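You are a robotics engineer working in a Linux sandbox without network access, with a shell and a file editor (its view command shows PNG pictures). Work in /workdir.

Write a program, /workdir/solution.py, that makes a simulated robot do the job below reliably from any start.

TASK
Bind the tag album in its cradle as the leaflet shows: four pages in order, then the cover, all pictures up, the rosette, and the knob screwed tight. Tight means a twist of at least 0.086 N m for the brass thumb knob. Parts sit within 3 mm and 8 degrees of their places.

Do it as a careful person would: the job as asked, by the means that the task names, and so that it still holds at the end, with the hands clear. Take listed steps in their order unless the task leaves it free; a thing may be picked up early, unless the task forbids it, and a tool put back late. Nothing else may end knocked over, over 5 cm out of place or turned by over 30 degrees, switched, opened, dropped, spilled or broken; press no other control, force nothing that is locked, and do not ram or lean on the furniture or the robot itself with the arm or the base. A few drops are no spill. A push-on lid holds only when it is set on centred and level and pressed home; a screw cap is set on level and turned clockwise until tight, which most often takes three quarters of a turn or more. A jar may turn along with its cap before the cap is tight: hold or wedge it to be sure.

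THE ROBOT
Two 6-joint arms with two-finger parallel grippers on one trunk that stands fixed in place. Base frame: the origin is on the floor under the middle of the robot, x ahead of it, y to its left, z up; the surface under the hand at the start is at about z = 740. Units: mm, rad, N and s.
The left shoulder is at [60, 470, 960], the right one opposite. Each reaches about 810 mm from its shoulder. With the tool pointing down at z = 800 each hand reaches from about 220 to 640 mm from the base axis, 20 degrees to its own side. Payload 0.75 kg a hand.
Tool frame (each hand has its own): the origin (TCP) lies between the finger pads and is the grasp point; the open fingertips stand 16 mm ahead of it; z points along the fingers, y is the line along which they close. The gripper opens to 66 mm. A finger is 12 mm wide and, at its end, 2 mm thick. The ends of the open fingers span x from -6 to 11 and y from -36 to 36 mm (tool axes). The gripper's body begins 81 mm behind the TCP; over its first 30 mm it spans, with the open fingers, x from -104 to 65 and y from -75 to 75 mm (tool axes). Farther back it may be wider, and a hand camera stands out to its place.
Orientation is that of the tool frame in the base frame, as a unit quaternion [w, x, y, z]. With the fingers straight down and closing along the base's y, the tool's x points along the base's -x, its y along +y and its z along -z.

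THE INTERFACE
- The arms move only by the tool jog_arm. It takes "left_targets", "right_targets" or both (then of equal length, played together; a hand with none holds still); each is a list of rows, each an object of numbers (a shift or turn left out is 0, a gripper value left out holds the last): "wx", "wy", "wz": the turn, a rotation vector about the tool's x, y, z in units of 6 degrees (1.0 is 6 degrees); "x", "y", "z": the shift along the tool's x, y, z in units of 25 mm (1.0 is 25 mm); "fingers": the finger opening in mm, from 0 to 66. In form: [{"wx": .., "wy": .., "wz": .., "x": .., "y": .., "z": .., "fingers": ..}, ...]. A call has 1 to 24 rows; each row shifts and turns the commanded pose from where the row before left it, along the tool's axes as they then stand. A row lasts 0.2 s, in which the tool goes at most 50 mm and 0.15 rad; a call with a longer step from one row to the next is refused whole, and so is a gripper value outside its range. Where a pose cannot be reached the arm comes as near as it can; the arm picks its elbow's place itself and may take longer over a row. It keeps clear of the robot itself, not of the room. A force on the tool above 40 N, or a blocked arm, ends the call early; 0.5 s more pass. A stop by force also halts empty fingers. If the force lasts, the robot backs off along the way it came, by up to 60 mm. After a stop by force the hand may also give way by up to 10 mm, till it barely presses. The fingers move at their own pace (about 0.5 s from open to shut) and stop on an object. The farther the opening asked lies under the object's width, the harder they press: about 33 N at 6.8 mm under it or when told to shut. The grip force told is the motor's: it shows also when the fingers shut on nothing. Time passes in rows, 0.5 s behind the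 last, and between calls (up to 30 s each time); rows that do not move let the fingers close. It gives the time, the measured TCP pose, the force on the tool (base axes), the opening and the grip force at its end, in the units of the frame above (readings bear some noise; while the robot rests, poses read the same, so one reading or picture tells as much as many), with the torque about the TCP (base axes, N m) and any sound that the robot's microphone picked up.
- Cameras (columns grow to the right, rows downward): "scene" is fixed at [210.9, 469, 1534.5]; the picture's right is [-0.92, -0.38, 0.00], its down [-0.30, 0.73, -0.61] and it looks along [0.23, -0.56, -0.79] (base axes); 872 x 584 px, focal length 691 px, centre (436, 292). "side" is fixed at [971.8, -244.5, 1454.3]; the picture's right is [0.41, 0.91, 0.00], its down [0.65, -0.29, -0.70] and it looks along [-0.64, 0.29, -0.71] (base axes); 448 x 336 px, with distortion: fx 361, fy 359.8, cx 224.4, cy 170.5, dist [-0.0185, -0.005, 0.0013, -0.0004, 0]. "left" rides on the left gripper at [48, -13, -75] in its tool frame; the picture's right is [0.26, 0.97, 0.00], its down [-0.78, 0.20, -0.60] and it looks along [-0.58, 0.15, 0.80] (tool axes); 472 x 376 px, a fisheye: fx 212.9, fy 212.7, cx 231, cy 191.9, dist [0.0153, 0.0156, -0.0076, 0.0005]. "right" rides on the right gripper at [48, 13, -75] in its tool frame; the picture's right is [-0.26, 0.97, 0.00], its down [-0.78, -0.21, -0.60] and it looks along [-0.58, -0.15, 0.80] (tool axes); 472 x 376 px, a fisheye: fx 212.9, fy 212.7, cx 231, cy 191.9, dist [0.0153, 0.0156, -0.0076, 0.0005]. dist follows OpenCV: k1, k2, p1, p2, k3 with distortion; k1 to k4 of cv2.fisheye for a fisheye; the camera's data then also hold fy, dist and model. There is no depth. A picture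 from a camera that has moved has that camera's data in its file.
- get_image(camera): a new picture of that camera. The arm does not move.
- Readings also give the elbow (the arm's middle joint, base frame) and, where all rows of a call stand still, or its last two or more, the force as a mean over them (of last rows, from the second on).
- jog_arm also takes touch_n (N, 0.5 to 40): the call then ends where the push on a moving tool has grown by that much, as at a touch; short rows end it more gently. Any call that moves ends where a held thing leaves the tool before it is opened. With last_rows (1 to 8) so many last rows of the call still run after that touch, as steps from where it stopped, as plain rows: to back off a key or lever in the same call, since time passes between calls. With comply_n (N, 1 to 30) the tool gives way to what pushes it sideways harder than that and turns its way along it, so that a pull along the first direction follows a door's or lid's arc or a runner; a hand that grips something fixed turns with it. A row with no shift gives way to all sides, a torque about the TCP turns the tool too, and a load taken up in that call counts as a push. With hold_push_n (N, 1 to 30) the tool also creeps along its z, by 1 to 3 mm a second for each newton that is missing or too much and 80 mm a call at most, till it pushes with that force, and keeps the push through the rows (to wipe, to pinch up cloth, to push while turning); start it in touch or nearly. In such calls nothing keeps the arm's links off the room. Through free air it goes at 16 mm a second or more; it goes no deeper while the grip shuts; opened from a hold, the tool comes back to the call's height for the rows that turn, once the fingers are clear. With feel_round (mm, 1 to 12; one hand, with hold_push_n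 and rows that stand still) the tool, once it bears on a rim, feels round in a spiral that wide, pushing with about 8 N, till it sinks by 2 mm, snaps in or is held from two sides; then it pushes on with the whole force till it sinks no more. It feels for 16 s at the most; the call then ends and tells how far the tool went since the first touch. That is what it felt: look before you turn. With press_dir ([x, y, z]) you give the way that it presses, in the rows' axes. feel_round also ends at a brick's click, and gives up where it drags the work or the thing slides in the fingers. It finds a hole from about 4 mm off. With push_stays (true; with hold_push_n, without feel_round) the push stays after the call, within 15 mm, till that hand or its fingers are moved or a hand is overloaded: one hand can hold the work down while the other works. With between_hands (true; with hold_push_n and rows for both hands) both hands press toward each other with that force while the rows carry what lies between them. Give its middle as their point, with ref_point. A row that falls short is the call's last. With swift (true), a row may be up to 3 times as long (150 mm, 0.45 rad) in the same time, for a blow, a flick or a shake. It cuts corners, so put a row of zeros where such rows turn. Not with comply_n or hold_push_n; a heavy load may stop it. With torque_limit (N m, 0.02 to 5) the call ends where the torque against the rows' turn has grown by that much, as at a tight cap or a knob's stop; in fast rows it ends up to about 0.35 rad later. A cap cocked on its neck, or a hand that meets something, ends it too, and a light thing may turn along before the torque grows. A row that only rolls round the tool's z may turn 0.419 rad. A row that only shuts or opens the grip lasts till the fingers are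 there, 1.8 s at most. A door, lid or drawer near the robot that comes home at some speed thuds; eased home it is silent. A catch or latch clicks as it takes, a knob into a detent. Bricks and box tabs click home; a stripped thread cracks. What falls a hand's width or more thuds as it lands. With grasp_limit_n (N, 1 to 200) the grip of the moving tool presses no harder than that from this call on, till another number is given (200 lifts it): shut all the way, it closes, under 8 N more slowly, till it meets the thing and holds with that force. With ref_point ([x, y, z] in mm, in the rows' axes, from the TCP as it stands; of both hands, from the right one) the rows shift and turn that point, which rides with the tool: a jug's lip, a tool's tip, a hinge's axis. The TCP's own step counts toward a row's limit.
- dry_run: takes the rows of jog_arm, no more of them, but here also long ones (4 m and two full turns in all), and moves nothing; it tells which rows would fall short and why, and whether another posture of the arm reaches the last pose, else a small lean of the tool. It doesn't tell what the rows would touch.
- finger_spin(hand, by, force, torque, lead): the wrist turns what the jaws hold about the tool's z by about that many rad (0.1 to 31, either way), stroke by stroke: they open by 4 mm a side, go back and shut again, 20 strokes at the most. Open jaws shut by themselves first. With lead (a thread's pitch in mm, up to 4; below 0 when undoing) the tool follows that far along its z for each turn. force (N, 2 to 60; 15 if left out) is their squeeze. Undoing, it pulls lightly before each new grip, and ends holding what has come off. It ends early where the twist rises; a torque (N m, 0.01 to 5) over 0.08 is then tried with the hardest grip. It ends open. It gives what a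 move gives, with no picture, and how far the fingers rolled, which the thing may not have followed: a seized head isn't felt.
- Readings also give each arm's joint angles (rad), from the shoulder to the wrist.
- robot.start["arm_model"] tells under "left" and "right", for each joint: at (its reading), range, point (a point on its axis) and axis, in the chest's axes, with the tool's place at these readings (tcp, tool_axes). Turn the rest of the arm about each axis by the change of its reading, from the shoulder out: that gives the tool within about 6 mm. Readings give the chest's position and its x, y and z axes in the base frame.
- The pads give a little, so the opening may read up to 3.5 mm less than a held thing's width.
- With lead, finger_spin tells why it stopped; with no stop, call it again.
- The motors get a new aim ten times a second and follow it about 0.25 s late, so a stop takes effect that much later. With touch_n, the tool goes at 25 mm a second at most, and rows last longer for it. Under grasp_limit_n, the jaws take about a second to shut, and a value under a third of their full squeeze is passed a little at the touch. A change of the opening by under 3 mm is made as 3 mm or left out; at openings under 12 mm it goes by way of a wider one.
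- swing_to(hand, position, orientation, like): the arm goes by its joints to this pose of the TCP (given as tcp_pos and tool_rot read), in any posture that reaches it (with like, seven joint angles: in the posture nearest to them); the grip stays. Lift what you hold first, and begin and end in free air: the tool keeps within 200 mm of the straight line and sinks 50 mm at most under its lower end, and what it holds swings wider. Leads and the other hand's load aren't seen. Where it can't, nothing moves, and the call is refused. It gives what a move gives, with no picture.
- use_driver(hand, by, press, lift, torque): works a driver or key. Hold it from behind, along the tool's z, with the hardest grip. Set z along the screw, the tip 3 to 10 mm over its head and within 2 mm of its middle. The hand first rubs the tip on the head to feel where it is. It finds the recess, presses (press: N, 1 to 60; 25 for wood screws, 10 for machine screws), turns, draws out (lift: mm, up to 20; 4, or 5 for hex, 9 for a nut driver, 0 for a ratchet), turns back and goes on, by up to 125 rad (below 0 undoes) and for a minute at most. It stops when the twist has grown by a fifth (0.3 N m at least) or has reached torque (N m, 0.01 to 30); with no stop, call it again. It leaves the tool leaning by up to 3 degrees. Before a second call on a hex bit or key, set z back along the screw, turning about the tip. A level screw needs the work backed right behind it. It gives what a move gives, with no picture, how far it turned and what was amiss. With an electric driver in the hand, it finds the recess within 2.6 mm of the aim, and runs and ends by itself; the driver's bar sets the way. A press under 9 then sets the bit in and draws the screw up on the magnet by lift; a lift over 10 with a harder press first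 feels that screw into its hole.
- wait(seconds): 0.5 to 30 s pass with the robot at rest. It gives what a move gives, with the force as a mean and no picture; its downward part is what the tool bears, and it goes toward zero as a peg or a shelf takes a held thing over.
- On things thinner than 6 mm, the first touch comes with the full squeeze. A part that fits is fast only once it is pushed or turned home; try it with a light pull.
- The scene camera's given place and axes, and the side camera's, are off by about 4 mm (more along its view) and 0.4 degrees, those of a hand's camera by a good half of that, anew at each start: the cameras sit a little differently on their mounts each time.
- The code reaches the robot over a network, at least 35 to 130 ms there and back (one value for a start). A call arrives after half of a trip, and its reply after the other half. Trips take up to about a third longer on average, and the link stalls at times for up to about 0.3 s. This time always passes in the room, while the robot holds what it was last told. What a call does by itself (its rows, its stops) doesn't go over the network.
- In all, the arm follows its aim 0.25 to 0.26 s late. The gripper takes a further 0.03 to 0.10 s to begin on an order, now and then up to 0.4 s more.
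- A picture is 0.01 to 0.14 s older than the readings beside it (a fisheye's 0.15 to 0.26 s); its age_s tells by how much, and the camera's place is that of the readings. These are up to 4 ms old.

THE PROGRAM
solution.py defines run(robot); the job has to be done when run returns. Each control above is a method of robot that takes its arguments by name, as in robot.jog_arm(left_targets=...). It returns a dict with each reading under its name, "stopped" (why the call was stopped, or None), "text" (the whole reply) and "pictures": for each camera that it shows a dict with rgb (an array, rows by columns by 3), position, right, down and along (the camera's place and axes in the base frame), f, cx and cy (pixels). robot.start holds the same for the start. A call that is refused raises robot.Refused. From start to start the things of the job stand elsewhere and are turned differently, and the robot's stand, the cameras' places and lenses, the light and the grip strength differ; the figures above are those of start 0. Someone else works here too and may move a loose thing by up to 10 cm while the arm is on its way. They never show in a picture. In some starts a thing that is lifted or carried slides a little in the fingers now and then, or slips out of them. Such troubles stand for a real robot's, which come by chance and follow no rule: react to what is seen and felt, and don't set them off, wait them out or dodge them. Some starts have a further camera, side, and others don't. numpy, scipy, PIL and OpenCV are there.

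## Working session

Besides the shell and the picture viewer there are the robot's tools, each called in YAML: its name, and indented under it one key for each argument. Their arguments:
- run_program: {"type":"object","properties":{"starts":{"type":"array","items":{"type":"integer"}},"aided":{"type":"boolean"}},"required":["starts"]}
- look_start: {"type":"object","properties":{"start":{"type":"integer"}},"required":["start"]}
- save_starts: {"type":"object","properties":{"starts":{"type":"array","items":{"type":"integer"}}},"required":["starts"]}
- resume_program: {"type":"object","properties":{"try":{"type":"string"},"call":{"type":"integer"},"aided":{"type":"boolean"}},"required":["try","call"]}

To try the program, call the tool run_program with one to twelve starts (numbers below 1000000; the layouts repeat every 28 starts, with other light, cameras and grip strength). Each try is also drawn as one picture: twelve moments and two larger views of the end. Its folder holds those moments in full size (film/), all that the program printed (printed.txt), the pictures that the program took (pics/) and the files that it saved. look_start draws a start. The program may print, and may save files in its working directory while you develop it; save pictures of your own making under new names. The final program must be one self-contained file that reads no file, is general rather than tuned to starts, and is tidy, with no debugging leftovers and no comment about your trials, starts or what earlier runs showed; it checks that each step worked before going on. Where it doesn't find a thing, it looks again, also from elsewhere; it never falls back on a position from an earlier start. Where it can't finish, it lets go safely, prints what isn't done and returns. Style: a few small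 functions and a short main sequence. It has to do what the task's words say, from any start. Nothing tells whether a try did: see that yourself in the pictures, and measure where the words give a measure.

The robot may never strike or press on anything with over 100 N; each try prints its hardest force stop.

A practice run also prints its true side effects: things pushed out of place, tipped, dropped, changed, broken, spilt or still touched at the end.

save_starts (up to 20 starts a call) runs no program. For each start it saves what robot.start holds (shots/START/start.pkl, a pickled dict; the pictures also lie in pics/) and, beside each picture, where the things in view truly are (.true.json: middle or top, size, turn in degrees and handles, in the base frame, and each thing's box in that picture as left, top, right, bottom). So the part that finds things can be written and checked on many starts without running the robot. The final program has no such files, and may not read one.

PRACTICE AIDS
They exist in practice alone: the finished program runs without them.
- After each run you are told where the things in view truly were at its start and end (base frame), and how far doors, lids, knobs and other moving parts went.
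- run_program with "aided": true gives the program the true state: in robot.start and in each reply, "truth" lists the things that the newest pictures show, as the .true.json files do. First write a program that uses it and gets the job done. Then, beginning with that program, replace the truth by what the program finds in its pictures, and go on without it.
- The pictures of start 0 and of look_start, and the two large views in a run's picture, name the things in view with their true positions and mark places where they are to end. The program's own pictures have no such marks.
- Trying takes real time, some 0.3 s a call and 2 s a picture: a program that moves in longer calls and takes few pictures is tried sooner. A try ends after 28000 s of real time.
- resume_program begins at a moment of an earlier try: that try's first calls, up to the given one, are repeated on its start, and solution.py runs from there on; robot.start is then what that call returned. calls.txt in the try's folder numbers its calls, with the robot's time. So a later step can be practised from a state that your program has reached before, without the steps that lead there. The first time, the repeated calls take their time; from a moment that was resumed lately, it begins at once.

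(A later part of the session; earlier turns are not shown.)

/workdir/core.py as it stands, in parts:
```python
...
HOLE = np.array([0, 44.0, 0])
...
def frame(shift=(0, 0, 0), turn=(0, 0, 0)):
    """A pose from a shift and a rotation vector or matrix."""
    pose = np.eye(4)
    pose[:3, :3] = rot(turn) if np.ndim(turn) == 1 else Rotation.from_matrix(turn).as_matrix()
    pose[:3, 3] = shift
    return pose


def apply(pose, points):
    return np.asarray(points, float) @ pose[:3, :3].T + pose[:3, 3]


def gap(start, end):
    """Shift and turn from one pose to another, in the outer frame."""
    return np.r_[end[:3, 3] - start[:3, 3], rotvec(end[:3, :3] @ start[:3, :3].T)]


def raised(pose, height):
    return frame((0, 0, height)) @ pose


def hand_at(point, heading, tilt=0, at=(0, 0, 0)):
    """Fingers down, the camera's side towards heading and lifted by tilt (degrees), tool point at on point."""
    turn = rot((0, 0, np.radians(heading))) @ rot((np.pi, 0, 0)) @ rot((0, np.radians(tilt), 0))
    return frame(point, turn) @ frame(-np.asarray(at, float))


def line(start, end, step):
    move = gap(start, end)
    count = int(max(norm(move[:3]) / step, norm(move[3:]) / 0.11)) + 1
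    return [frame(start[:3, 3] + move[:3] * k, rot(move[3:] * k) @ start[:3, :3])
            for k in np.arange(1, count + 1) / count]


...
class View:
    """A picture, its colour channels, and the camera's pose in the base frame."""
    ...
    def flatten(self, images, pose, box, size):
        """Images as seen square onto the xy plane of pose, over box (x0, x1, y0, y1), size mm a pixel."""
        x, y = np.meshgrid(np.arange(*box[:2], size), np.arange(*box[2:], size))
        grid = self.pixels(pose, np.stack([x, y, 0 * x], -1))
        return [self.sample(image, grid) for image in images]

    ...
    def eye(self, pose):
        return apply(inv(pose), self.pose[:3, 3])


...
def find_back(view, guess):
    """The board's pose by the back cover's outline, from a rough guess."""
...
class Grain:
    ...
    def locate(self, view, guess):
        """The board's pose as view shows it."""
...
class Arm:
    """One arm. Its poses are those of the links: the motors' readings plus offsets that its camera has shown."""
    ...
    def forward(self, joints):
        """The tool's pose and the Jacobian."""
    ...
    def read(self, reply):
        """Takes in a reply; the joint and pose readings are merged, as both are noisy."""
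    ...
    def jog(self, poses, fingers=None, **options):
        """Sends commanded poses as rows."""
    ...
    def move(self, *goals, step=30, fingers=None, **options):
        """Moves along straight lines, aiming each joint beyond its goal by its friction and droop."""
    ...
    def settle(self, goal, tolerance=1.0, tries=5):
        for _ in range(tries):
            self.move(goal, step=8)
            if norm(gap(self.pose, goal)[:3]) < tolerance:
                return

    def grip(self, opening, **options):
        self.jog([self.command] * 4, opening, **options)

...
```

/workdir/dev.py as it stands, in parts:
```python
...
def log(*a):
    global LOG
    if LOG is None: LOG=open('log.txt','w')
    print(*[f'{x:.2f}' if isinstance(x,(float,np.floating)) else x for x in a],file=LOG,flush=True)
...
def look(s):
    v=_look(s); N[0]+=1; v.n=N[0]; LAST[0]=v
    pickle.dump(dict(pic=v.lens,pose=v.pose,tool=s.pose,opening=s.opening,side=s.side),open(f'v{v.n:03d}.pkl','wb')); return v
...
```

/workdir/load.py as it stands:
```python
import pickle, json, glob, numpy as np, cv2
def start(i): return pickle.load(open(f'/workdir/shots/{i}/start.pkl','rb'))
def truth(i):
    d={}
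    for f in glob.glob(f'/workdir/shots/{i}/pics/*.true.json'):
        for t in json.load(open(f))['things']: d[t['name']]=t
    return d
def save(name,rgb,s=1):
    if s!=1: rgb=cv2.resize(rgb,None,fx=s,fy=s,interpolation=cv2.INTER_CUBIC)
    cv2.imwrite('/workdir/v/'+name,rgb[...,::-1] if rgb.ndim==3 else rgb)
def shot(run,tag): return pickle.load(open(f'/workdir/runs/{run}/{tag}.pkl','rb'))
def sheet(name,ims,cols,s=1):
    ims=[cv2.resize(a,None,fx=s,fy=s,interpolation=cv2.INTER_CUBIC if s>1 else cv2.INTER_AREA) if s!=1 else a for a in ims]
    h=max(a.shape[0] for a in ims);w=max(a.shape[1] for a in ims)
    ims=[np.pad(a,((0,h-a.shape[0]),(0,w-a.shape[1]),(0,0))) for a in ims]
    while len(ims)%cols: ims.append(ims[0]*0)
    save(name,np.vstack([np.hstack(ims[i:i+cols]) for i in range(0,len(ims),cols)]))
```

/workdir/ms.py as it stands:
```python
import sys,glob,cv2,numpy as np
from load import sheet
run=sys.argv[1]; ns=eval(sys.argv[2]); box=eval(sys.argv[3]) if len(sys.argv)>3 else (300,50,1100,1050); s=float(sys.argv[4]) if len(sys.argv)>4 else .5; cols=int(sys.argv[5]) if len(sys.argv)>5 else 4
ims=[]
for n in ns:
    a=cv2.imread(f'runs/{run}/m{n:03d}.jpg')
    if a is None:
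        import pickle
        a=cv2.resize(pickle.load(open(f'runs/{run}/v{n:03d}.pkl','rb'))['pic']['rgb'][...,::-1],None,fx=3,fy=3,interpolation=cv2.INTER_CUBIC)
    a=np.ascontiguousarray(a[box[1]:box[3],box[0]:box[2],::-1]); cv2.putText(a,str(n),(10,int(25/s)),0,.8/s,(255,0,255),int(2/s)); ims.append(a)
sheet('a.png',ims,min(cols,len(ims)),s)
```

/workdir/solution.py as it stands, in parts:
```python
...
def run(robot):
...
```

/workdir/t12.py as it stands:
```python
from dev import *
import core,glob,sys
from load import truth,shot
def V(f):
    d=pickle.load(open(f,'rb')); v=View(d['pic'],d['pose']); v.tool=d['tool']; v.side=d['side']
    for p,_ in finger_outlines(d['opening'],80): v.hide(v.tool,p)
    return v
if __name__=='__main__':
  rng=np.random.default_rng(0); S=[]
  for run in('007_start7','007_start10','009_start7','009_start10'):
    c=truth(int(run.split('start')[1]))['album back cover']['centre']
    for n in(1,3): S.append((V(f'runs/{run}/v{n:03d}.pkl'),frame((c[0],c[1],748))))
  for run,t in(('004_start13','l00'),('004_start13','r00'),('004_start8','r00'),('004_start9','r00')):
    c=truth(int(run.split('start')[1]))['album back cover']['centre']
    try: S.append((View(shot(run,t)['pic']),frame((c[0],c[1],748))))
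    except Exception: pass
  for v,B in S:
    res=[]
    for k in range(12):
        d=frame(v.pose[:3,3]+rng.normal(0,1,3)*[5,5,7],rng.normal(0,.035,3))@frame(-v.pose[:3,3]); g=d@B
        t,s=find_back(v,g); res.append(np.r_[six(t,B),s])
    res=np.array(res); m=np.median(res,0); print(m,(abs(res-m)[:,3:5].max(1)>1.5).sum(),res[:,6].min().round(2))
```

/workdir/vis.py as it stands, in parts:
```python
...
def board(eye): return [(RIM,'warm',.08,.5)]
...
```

run_program:
  starts: [13,10]
  aided: true

```text
start 13: the program ran to its end; ended at 339 s after 302 calls; force stops 0; side effects: none; picture: runs/010_start13/film.png
truly, at the start (base frame, mm): pink tag page middle [339.0, -205.0, 759.0], turned -90.0 degrees; green tag page middle [514.0, 175.0, 759.0], turned -90.0 degrees; blue tag page middle [474.0, -205.0, 759.0], turned -90.0 degrees; yellow tag page middle [314.0, 175.0, 759.0], turned -90.0 degrees; album front cover middle [414.0, 175.0, 759.0], turned -90.0 degrees; rosette washer middle [344.0, -75.0, 759.0], turned -90.0 degrees; brass thumb knob middle [425.0, 79.0, 753.0], turned 99.0 degrees; album back cover middle [444.0, -15.0, 774.0], turned -90.0 degrees; album project board middle [414.0, -15.0, 762.0], turned -90.0 degrees
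truly, at the end (base frame, mm): pink tag page middle [444.0, -15.0, 764.0], turned -90.0 degrees; green tag page middle [444.0, -15.0, 767.0], turned -90.0 degrees; blue tag page middle [445.0, -16.0, 769.0], turned -90.0 degrees; yellow tag page middle [445.0, -16.0, 772.0], turned -90.0 degrees; album front cover middle [444.0, -16.0, 774.0], turned -90.0 degrees; rosette washer middle [444.0, 28.0, 777.0], turned -88.0 degrees; brass thumb knob middle [445.0, 29.0, 787.0], turned 161.0 degrees; album back cover middle [444.0, -15.0, 774.0], turned -90.0 degrees; album project board middle [414.0, -15.0, 762.0], turned -90.0 degrees; album leaflet middle [739.0, 12.0, 873.0], turned -93.0 degrees

start 10: the program crashed; ended at 278 s after 266 calls; force stops 0; side effects: album knob is still touched; picture: runs/010_start10/film.png
truly, at the start (base frame, mm): pink tag page middle [339.0, -155.0, 759.0], turned -90.0 degrees; green tag page middle [514.0, 225.0, 759.0], turned -90.0 degrees; blue tag page middle [474.0, -155.0, 759.0], turned -90.0 degrees; yellow tag page middle [314.0, 225.0, 759.0], turned -90.0 degrees; album front cover middle [414.0, 225.0, 759.0], turned -90.0 degrees; rosette washer middle [344.0, -25.0, 759.0], turned -90.0 degrees; brass thumb knob middle [331.0, 20.0, 753.0], turned 150.0 degrees; album back cover middle [444.0, 35.0, 774.0], turned -90.0 degrees; album project board middle [414.0, 35.0, 762.0], turned -90.0 degrees
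truly, at the end (base frame, mm): pink tag page middle [444.0, 35.0, 764.0], turned -90.0 degrees; green tag page middle [444.0, 35.0, 767.0], turned -91.0 degrees; blue tag page middle [445.0, 36.0, 769.0], turned -90.0 degrees; yellow tag page middle [444.0, 35.0, 772.0], turned -90.0 degrees; album front cover middle [444.0, 35.0, 774.0], turned -90.0 degrees; rosette washer middle [444.0, 80.0, 777.0], turned -90.0 degrees; brass thumb knob middle [331.0, 21.0, 753.0], turned 148.0 degrees; album project board middle [414.0, 35.0, 762.0], turned -90.0 degrees; album back cover middle [444.0, 35.0, 774.0], turned -90.0 degrees; album leaflet middle [733.0, -64.0, 873.0], turned -89.0 degrees
Traceback (most recent call last):
  File "solution.py", line 16, in run
    held=pick(L,KNOB,force,270 if KNOB.home[1]>70 else 180); place(L,KNOB,held,stack,False)
  File "/workdir/exp1.py", line 47, in pick
    v=arm.look(); b=arm.grain.locate(v,arm.board); t=b@inv(arm.board)@t; arm.board=b
                    ~~~~~~~~~~~~~~~~^^^^^^^^^^^^^
  File "/workdir/core.py", line 282, in locate
    points, seen = self.match(view, board, reach)
                   ~~~~~~~~~~^^^^^^^^^^^^^^^^^^^^
  File "/workdir/core.py", line 273, in match
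    raise Trouble("the mat's grain is not in view")
core.Trouble: the mat's grain is not in view
```

```bash
cd /workdir; grep -E "^(END|  press)" runs/010_start1[03]/log.txt | cut -c10-110; sed -n '/===== rosette/,$p' runs/010_start13/log.txt | cut -c1-900 | sed "s/'left_joint[^']*', //; s/'left_elbow[^']*', //"; tail -4 runs/010_start10/log.txt; ls runs/010_start13/v*.pkl | tail -1; ls runs/010_start10/v*.pkl | tail -1
```

```text
start10/log.txt:END 12 [-0.6  0.6  6.9  7.9  0.1 -0.2] 0.92
start10/log.txt:  press 8 [ 0.5  1.5 10.1] [-10.3, -10.6, 2.0]
start10/log.txt:  press 4 [0.2 0.5 8.3] [-3.5, -3.6, 4.4]
start10/log.txt:  press 0 [0.9 1.7 8.1] [-3.9, -5.9, 10.1]
start10/log.txt:  press -3 [1.5 1.9 8. ] [-18.0, -24.4, 17.7]
start10/log.txt:END2 13 [ 0.1 -0.4 -0.8  0.2  0.5 -0.3] 0.93
start10/log.txt:END 21 [-0.4  0.5 -0.9 -0.4  0.1  0.2] 0.94
start10/log.txt:END 29 [ 0.3 -0.3 -0.8  0.   0.2  0. ] 0.99
start10/log.txt:END 37 [-0.5 -0.2 -1.   0.1  0.6 -0.1] 0.96
start10/log.txt:END 45 [-0.5 -0.5  0.7  0.3 -2.3  0.1] 0.81
start10/log.txt:END 54 [ 0.3  0.4  4.   0.2  0.1 -0.1] 1.00
start13/log.txt:END 12 [-0.6  0.2 -0.7  0.3  0.4 -0.3] 0.91
start13/log.txt:END 20 [-0.3  0.1 -0.2 -0.  -0.1 -0.3] 0.91
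start13/log.txt:END 28 [ 0.6  0.7  4.   4.9  0.1 -0.3] 0.96
start13/log.txt:  press 8 [-0.3  1.9  9.6] [-2.5, -3.0, 3.7]
start13/log.txt:  press 4 [ 0.8 -0.2  5.7] [2.4, 2.8, 4.4]
start13/log.txt:  press 0 [1.4 0.1 3.1] [-4.5, -6.5, 5.6]
start13/log.txt:  press -3 [1.6 1.4 2.9] [-8.3, -10.8, 8.8]
start13/log.txt:END2 29 [ 0.6  0.2 -0.7  0.2  0.2 -0.7] 0.98
start13/log.txt:END 37 [ 0.2  0.5 -0.4 -0.3  0.6 -1.3] 0.95
start13/log.txt:END 45 [ 0.2  0.2 -0.1 -0.8  0.9 -0.1] 0.88
start13/log.txt:END 54 [0.4 0.1 3.8 0.  0.7 2. ] 0.96
===== rosette
hover 46 [0.4 0.7 0.  0.  0.  0.2] 0.74
low [-0.1 -0.3  0.   0.   0.  -1.5] 0.79
 at0 [-0.4  0.2  0.1]
grip 24.40 17.80
shut [ 0.4 -0.1  0.   0.   0.  -2.3] 0.60
held 49 [-0.  -0.   0.   0.8  0.2  0.1] 0.60 24.40
hi 50 slid [0.1 0.  0.1 0.9 0.3 0.1] 0.56 hole [-2.5 -2.1 63.4] ang [ 0.4 -0.1 -0.3]
lo 51 slid [ 0.1 -0.2  0.1  0.8  0.3  0.9] 0.64 hole [ 1.2 -0.8 48.5] ang [0.4 0.1 0.9]
   [-0.2  0.2 45.7] [-0.2  1.1 43.4] [-0.   0.1 41.9] [-0.1  0.2 40. ] [ 0.6 -0.  38.5] [ 1.1 -0.2 36.9] [ 0.   0.3 33.3]
in 52 slid [0.2 0.1 0.1 1.2 0.1 2.3] 0.75 hole [ 0.4  0.6 33.3] ang [1.4 0.  2.2]
  
down 53 slid [0.  0.1 0.1 0.8 0.2 0.8] 0.70 hole [ 0.3  0.8 33.3] ang [2.2 0.3 3. ]
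END 54 [0.4 0.1 3.8 0.  0.7 2. ] 0.96
===== knob
hover 55 [ 0.7 -0.4  0.  -0.   0.   0. ] 0.92
low [ 0.  -0.1 -0.  -0.   0.   0. ] 0.88
 at0 [-1.2  1.2 -1.6]
grip 17.80 19.30
shut [-0.8  0.5  0.   0.   0.  -0. ] 0.85
held 58 [ 0.1  0.   0.   0.7  0.6 -0. ] 0.94 17.80
hi 59 slid [-0.1 -0.  -0.  -0.4  0.1  0. ] 0.82 hole [ 0.2 -1.  64.6] ang [-0.5 -0.6 -0.4]
lo 60 slid [ 0.1 -0.  -0.   0.1  0.2  0. ] 0.97 hole [ 0.1  1.1 43.8] ang [0.1 0.4 0.3]
   [-0.8  1.2 40.8] [-0.5  0.4 36.1] [-0.7  0.3 35.9]
in 61 slid [ 0.1 -0.  -0.   0.4  0.2  0. ] 0.88 hole [-0.5  0.2 35.7] ang [ 0.4  0.2 -0. ]
   [ 0.5 -0.3 32.6] [ 0.6 -0.3 32.5] [ 0.6 -0.4 32.3] [ 0.5 -0.5 32.1] [ 0.5 -0.6 32.2] [ 0.5 -0.6 32.2] [ 0.6 -1.2 30.8]
down 62 slid [-0.4  2.4  0.   1.2  0.  -0. ] 0.82 hole [ 0.3  1.6 31.2] ang [0.8 0.1 0.2]
the grip shut on nothing ['time_s: 335.0', 'left_tcp_pos: [445.8, 28.8, 816.4]', 'left_tool_rot: [0.043, 0.936, -0.35, -0.02]', 'left_force: [-1.6, 2.5, 1.9]', 'left_mean force: [-2.11, 2.63, 1.31]', 'left_moment: [0.16, 0.22, -0.04]', 'left_gripper_width: 0.0', 'left_grip_force: 19.1', 'fingers rolled: 5.079', 'strokes: 3', 'stopped: the grip shut on nothing']
hover 55 [ 0.5 -0.1  0.   0.   0.   0. ] 0.88
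low [-0.1 -0.1 -0.  -0.   0.   0. ] 0.77
 at0 [-0.5  0.4 -0.4]
grip 17.50 19.50
runs/010_start13/v064.pkl
runs/010_start10/v057.pkl
```

```bash
cd /workdir; sed -n '50,62p' runs/010_start10/calls.txt | cut -c1-170; echo; tail -9 runs/010_start13/calls.txt | cut -c1-200; sed -n '/===== pink/,/END2/p' runs/010_start10/log.txt | cut -c1-200 | sed -n '8,13p'; python3 ms.py 010_start13 "[57,60,62,63,64]" "(450,250,950,875)" .7 5
```

```text
50 57.0 s jog_arm
51 57.0 s get_image
52 58.6 s jog_arm
53 60.4 s jog_arm
54 61.1 s jog_arm
55 61.2 s get_image
56 62.6 s jog_arm
57 63.9 s jog_arm
58 65.1 s jog_arm
59 66.3 s jog_arm
60 67.6 s jog_arm
61 69.0 s jog_arm
62 69.8 s jog_arm

294 301.8 s jog_arm
295 302.6 s jog_arm
296 302.6 s get_image
297 335.0 s finger_spin
298 335.7 s jog_arm
299 335.8 s get_image
300 337.8 s jog_arm
301 338.5 s jog_arm
302 338.6 s get_image
lo 9 slid [ 0.   0.  -0.  -0.   0.2 -0. ] 0.97 hole [-0.4  1.9 47.3] ang [-2.9  0.3 -0.3]
   [ 0.  -0.9 41.3] [-0.6  0.1 37.4] [-0.3  0.5 36.5] [ 0.3  0.2 32.3]
in 10 slid [-0.  -0.   0.   0.   0.1 -0. ] 0.99 hole [ 0.7  0.4 32.6] ang [-2.8  0.2 -0.1]
   [ 0.3 -0.2 27.7] [ 0.9  0.5 27.4] [ 1.1  1.  26.9] [ 1.1  0.3 22.3] [ 1.1  0.4 22.1] [ 1.2  0.3 22. ] [ 1.2  0.4 19.1]
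down 11 slid [-0.  -0.3  0.5 10.5 -1.  -0.2] 1.00 hole [ 0.7  0.7 27.7] ang [ 7.6 -1.  -0.3]
END 12 [-0.6  0.6  6.9  7.9  0.1 -0.2] 0.92[ WARN:0@0.036] global loadsave.cpp:275 findDecoder imread_('runs/010_start13/m063.jpg'): can't open/read file: check file path/integrity
[ WARN:0@0.041] global loadsave.cpp:275 findDecoder imread_('runs/010_start13/m064.jpg'): can't open/read file: check file path/integrity
```

View /workdir/v/a.png

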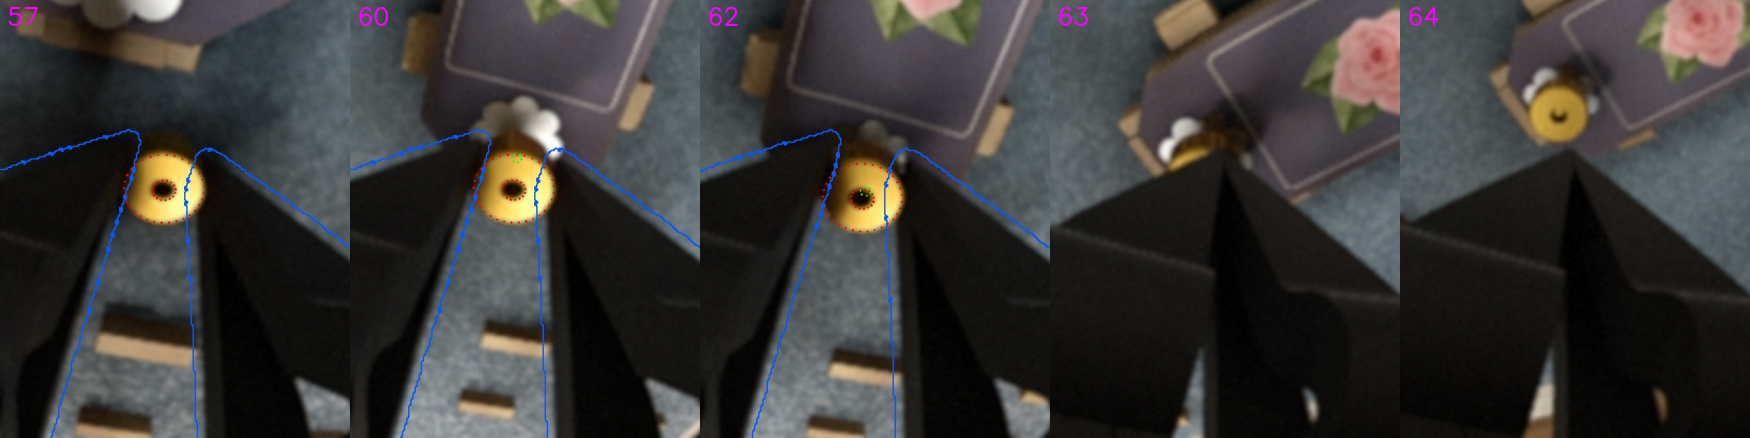

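```bash
cd /workdir; cat > t14.py <<'E'
from t12 import *
from load import sheet,shot
ims=[]
def side(v,B):
    e=v.eye(B)-HOLE; d=np.r_[e[:2]/norm(e[:2]),0]; F=B@frame(HOLE,np.array([np.cross((0,0,1),d),(0,0,1),d]).T)
    a,=v.flatten([v.lens['rgb']],F,(-8,8,10,46),.06); a=np.ascontiguousarray(a[::-1])
    for z in(15,27.5,41): cv2.line(a,(0,int((46-z)/.06)),(40,int((46-z)/.06)),(255,0,0),1)
    return a
for run,ts in(('003_start0',['l2','l3','l4','l5','l6','r2','r3','r4','r5','r6','r7','r8']),('004_start13',['l00','r00'])):
    c=truth(int(run.split('start')[1]))['album back cover']['centre']; B=frame((c[0],c[1],748))
    for t in ts:
        v=View(shot(run,t)['pic']); b,s=find_back(v,B); e=v.eye(b)-HOLE
        if s>.7: ims.append((np.degrees(np.arctan2(norm(e[:2]),e[2]-28))/norm(e-(0,0,28)),side(v,b))); print(t,e,round(s,2))
ims.sort(key=lambda x:-x[0]); sheet('a.png',[i for _,i in ims[:5]],5)
E
python3 t14.py
```

```text
l2 [-13.8  54.8  90.1] 0.72
l3 [ 48.1 229.8  69.8] 0.74
l6 [-72.3  62.1 109.4] 0.73
r3 [-14.3 -63.4 144.8] 0.81
r4 [-11.5 -63.  145. ] 0.83
r6 [ -48.3 -124.7  126.6] 0.77
r7 [  57.1 -134.5  154.3] 0.72
l00 [-13.1  36.2 162. ] 0.82
r00 [ 16.6 -41.9 180.7] 0.84
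```

View /workdir/v/a.png

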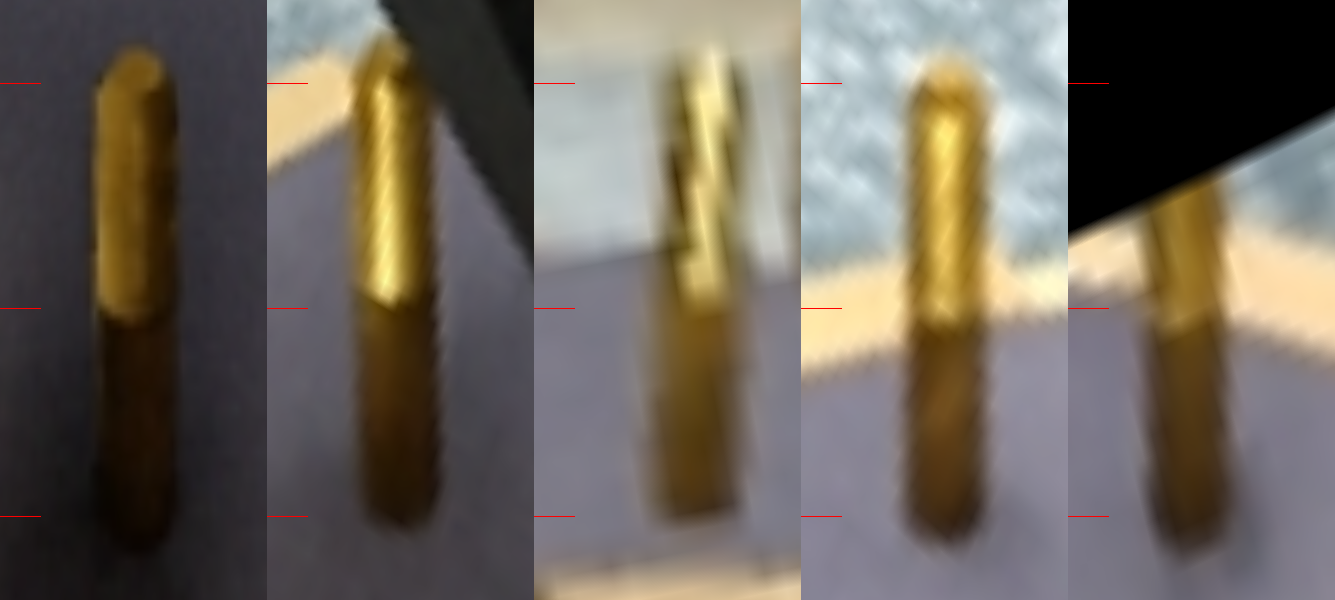

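```bash
cd /workdir; cat >> dev.py <<'E'
def restore(robot,run):
    out=[]
    for d in pickle.load(open(f'/workdir/runs/{run}/arms.pkl','rb')):
        a=Arm.__new__(Arm); a.__dict__.update(d); a.robot=robot; out.append(a)
    return out
def brief(r,side='left'): return [l.replace(side+'_','') for l in r['text'].split('\n') if not l.startswith(('right' if side=='left' else 'left','chest',side+'_elbow',side+'_tool_rot',side+'_mean'))]
E
cat > solution.py <<'E'
import sys; sys.path.insert(0,'/workdir')
from exp1 import *
def run(robot):
    L,R=restore(robot,'010_start13')
    def st(tag): log(tag,'tcp',apply(inv(L.board)@L.pose,(0,0,0))-HOLE,'cmd-meas',gap(L.forward(L.motors)[0],L.command)[:3],'F',L.reply['left_force'],'M',L.reply['left_moment'],L.opening,'q7',L.motors[5])
    L.jog([L.command]); st('begin')
    L.jog([L.forward(L.motors)[0]]*3); st('unwound')
    for i in range(5):
        r=robot.finger_spin(hand='left',by=1.5,force=15,torque=0.12,lead=0.8); L.read(r); st('spin'); log(brief(r)[-3:]); L.command=L.forward(L.motors)[0]
        v=L.look()
        if r['stopped']: break
E
```

```text
(no output)
```

resume_program:
  try: "010_start13"
  call: 295
  aided: true

```text
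start 13: the program ran to its end; ended at 354 s after 14 calls; force stops 0; side effects: album knob is still touched; picture: runs/011_start13/film.png
truly, at the start (base frame, mm): pink tag page middle [339.0, -205.0, 759.0], turned -90.0 degrees; green tag page middle [514.0, 175.0, 759.0], turned -90.0 degrees; blue tag page middle [474.0, -205.0, 759.0], turned -90.0 degrees; yellow tag page middle [314.0, 175.0, 759.0], turned -90.0 degrees; album front cover middle [414.0, 175.0, 759.0], turned -90.0 degrees; rosette washer middle [344.0, -75.0, 759.0], turned -90.0 degrees; brass thumb knob middle [425.0, 79.0, 753.0], turned 99.0 degrees; album back cover middle [444.0, -15.0, 774.0], turned -90.0 degrees; album project board middle [414.0, -15.0, 762.0], turned -90.0 degrees
truly, at the end (base frame, mm): pink tag page middle [444.0, -17.0, 765.0], turned -90.0 degrees; green tag page middle [444.0, -17.0, 767.0], turned -90.0 degrees; blue tag page middle [444.0, -17.0, 770.0], turned -90.0 degrees; yellow tag page middle [444.0, -17.0, 772.0], turned -90.0 degrees; album front cover middle [444.0, -17.0, 775.0], turned -90.0 degrees; rosette washer middle [444.0, 27.0, 778.0], turned -87.0 degrees; brass thumb knob middle [444.0, 27.0, 789.0], turned 122.0 degrees; album back cover middle [444.0, -17.0, 775.0], turned -90.0 degrees; album project board middle [415.0, -16.0, 762.0], turned -90.0 degrees; album leaflet middle [739.0, 12.0, 873.0], turned -93.0 degrees
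```

```bash
cd /workdir; cat $(ls -d runs/011*)/log.txt
```

```text
begin tcp [ 1.  -0.1 52.4] cmd-meas [ -3.5   2.3 -13.2] F [-3.6, 4.0, 10.0] M [-0.04, -0.09, 0.01] 17.40 q7 2.48
unwound tcp [ 0.9  0.3 53. ] cmd-meas [ 0.2 -0.4 -0.6] F [-18.1, 18.7, 0.3] M [-0.21, -0.26, 0.03] 17.40 q7 2.48
spin tcp [ 3.6 -2.8 53.1] cmd-meas [-2.6  2.7 -0.8] F [-4.1, 3.6, 2.7] M [0.26, 0.25, -0.02] 28.50 q7 0.99
['joint angles: [0.813, 1.047, 0.0, 0.703, 0.106, 1.386, 0.99]', 'fingers rolled: 1.501', 'strokes: 2']
spin tcp [ 2.4 -3.5 51.4] cmd-meas [1.1 0.7 1.8] F [10.1, -10.8, 1.8] M [0.15, 0.27, -0.01] 28.50 q7 -0.51
['joint angles: [0.817, 1.047, 0.0, 0.712, 0.103, 1.377, -0.51]', 'fingers rolled: 1.501', 'strokes: 2']
spin tcp [ 0.5 -2.7 48.9] cmd-meas [ 2.  -0.8  2.4] F [8.6, -9.7, 0.9] M [0.21, 0.25, -0.06] 28.50 q7 -2.01
['joint angles: [0.819, 1.04, 0.0, 0.733, 0.105, 1.365, -2.009]', 'fingers rolled: 1.501', 'strokes: 2']
spin tcp [ 0.3 -2.1 55.1] cmd-meas [ 0.4 -0.7 -5.9] F [-15.8, 16.4, -1.0] M [-0.26, -0.21, 0.16] 18.10 q7 -3.05
['fingers rolled: 1.257', 'strokes: 4', 'stopped: the arm has no room for the strokes']
```

```bash
cd /workdir; cat > solution.py <<'E'
import sys; sys.path.insert(0,'/workdir')
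from exp1 import *
def run(robot):
    L,R=restore(robot,'010_start13')
    def st(tag): log(tag,'tip',apply(inv(L.board)@L.pose,(0,0,16))-HOLE,'F',L.reply['left_force'],'M',L.reply['left_moment'],L.opening,'q7',L.motors[5],'lag7',1000*gap(L.forward(L.motors)[0],L.command)[5],L.reply['stopped'],[l for l in L.reply['text'].split('\n') if 'sound' in l or 'heard' in l])
    def tru():
        r=robot.get_image(camera='scene'); log('   ',[(t['name'][:5],t['centre'],t['yaw']) for t in r['truth'] if t['name'][:5] in('brass','roset') or 'back' in t['name']])
    L.jog([L.command]); L.jog([L.forward(L.motors)[0]]*3,30); L.droop=np.array([0,-.01,.005,0,-.003,0])
    G=lambda z,h:L.board@hand_at(HOLE+(0,0,z),h,0,(0,0,16))
    L.move(G(50,240),step=5); L.move(G(46,240)); v=L.look(); L.board=L.grain.locate(v,L.board); tru()
    z=39.5
    for i in range(10):
        L.settle(G(z,240),1.2,4); L.grip(0,grasp_limit_n=15); st(f'shut{i}')
        c=L.command
        try: L.jog([raised(c,-k/23)@frame(turn=(0,0,.135*k)) for k in range(1,24)]+[raised(c,-1)@frame(turn=(0,0,.135*23))],torque_limit=.12); stop=False
        except Trouble: stop=True
        st('turned')
        if stop:
            tru()
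            for k in range(8): L.jog([L.command@frame(turn=(0,0,.012))]*2); st('creep')
            tru()
            L.grip(0,grasp_limit_n=200)
            for k in range(6): L.jog([L.command@frame(turn=(0,0,.03))]*2); st('hard')
            tru()
        L.grip(30); tru()
        if stop: break
        c=L.command; L.jog([c@frame(turn=(0,0,-.135*k)) for k in range(1,24)]); z=max(34,z-1)
    L.move(raised(L.pose,40),step=10)
E
```

```text
(no output)
```

resume_program:
  try: "010_start13"
  call: 295
  aided: true

```text
start 13: the program ran to its end; ended at 491 s after 94 calls; force stops 0; side effects: none; picture: runs/012_start13/film.png
truly, at the start (base frame, mm): pink tag page middle [339.0, -205.0, 759.0], turned -90.0 degrees; green tag page middle [514.0, 175.0, 759.0], turned -90.0 degrees; blue tag page middle [474.0, -205.0, 759.0], turned -90.0 degrees; yellow tag page middle [314.0, 175.0, 759.0], turned -90.0 degrees; album front cover middle [414.0, 175.0, 759.0], turned -90.0 degrees; rosette washer middle [344.0, -75.0, 759.0], turned -90.0 degrees; brass thumb knob middle [425.0, 79.0, 753.0], turned 99.0 degrees; album back cover middle [444.0, -15.0, 774.0], turned -90.0 degrees; album project board middle [414.0, -15.0, 762.0], turned -90.0 degrees
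truly, at the end (base frame, mm): pink tag page middle [445.0, -15.0, 766.0], turned -91.0 degrees; green tag page middle [444.0, -15.0, 768.0], turned -91.0 degrees; blue tag page middle [444.0, -15.0, 771.0], turned -91.0 degrees; yellow tag page middle [444.0, -15.0, 773.0], turned -91.0 degrees; album front cover middle [444.0, -15.0, 776.0], turned -91.0 degrees; rosette washer middle [444.0, 30.0, 778.0], turned -53.0 degrees; brass thumb knob middle [444.0, 29.0, 786.0], turned 101.0 degrees; album back cover middle [444.0, -15.0, 776.0], turned -91.0 degrees; album project board middle [414.0, -15.0, 762.0], turned -90.0 degrees; album leaflet middle [739.0, 12.0, 873.0], turned -93.0 degrees
```

```bash
cd /workdir; cat $(ls -d runs/012*)/log.txt | sed 's/\.0,/,/g; s/\.0\]/]/g' | cut -c1-260
```

```text
    [('roset', [445, 29, 777], -88.0), ('brass', [445, 29, 788], 92.0), ('album', [444, -15, 774], -91.0)]
shut0 tip [-0.2  0.7 39. ] F [-15.6, 16, 0.9] M [-0.25, -0.31, 0.06] 17.80 q7 1.95 lag7 -1.15 None []
turned tip [-0.3  0.1 37.2] F [0.4, -0.4, 2.8] M [-0.09, -0.12, 0.05] 17.40 q7 -1.15 lag7 -5.34 None []
    [('roset', [444, 29, 777], -87.0), ('brass', [444, 29, 788], -81.0), ('album', [444, -15, 774], -90.0)]
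shut1 tip [-0.4 -0.5 37.9] F [11.4, -12.8, 0.8] M [0.05, -0.03, 0.01] 17.40 q7 1.95 lag7 -2.48 None []
turned tip [ 1.4 -0.1 40.9] F [15.6, -15.7, -2.6] M [0.24, 0.31, 0.03] 17.40 q7 -1.15 lag7 -7.95 None []
    [('roset', [445, 28, 778], -88.0), ('brass', [444, 29, 789], 101.0), ('album', [444, -16, 777], -91.0)]
shut2 tip [ 0.1 -1.3 38.5] F [-12.2, 13.3, 1.8] M [-0.09, -0.24, 0.01] 17.80 q7 1.95 lag7 -1.04 None []
turned tip [ 0.9 -1.1 36.7] F [-7.4, 8.3, 1] M [-0.19, -0.43, 0.08] 17.80 q7 -1.14 lag7 -7.19 None []
    [('roset', [445, 27, 778], -89.0), ('brass', [445, 27, 788], -81.0), ('album', [444, -17, 777], -92.0)]
shut3 tip [ 2.8 -2.2 41.5] F [13.2, -12.9, 0.6] M [0.16, 0.26, 0.01] 17.80 q7 1.94 lag7 -0.76 None []
turned tip [ 4.7 -1.8 44.6] F [-10.8, 11.1, -4.4] M [-0.15, -0.31, 0.06] 17.40 q7 -1.16 lag7 -8.15 None []
    [('roset', [448, 28, 778], -91.0), ('brass', [448, 28, 788], 99.0), ('album', [445, -16, 777], -94.0)]
shut4 tip [-0.8  1.3 35.8] F [12.5, -13.5, 0] M [0.12, 0.04, -0.04] 17.80 q7 1.95 lag7 -3.67 None []
turned tip [-0.9  1.2 36.4] F [3.6, -1.7, 0.2] M [-0.11, -0.25, 0.02] 17.80 q7 -1.15 lag7 -6.63 None []
    [('roset', [443, 29, 777], -88.0), ('brass', [444, 29, 786], -79.0), ('album', [444, -15, 774], -90.0)]
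shut5 tip [-0.9 -0.2 35.2] F [4.5, -4.2, -0.5] M [-0.08, -0.21, 0.02] 17.40 q7 1.94 lag7 -1.52 None []
turned tip [-0.5 -1.5 39.5] F [17.4, -18.4, -2.1] M [0.31, 0.2, 0] 17.40 q7 -1.15 lag7 -7.77 None []
    [('roset', [444, 27, 778], -88.0), ('brass', [444, 27, 787], 101.0), ('album', [444, -17, 777], -89.0)]
shut6 tip [-0.2  0.2 31.6] F [-0.7, 0, 3.4] M [0.15, 0.05, -0.08] 17.80 q7 1.95 lag7 2.00 None []
turned tip [-1.8 -1.  31.1] F [-2.8, 1.9, 4.4] M [-0.18, -0.22, 0.06] 17.80 q7 -1.15 lag7 -2.73 None []
    [('roset', [443, 29, 778], -87.0), ('brass', [443, 29, 787], -81.0), ('album', [443, -15, 776], -89.0)]
shut7 tip [ 0.4  0.7 37.6] F [-6.9, 7.3, -6] M [-0.26, -0.17, 0.03] 17.80 q7 1.95 lag7 2.78 None []
turned tip [ 1.2  1.5 39.3] F [-8.3, 8.2, -5.4] M [-0.27, -0.21, 0.09] 17.80 q7 -1.14 lag7 -12.42 None []
    [('roset', [445, 31, 780], -27.0), ('brass', [445, 31, 788], 102.0), ('album', [444, -13, 776], -91.0)]
shut8 tip [-0.3 -0.5 32.6] F [0.4, -0.5, 2.4] M [0.16, -0.09, 0] 17.40 q7 1.95 lag7 -1.60 None []
turned tip [ 2.   2.4 32. ] F [8.8, -6.6, 4.2] M [0.34, 0.06, -0.01] 17.40 q7 -1.15 lag7 -11.78 None []
    [('roset', [444, 29, 778], -53.0), ('brass', [444, 29, 786], -76.0), ('album', [444, -15, 776], -91.0)]
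shut9 tip [ 1.  -0.8 34.2] F [17.9, -19.5, -0.4] M [0.25, 0.23, -0.01] 17.80 q7 1.95 lag7 -1.23 None []
turned tip [ 1.2  0.9 35.2] F [-8.6, 8.4, 0.1] M [-0.21, -0.19, 0.16] 17.40 q7 -1.15 lag7 -12.00 None []
    [('roset', [444, 30, 778], -53.0), ('brass', [444, 29, 786], 101.0), ('album', [444, -15, 776], -91.0)]
```

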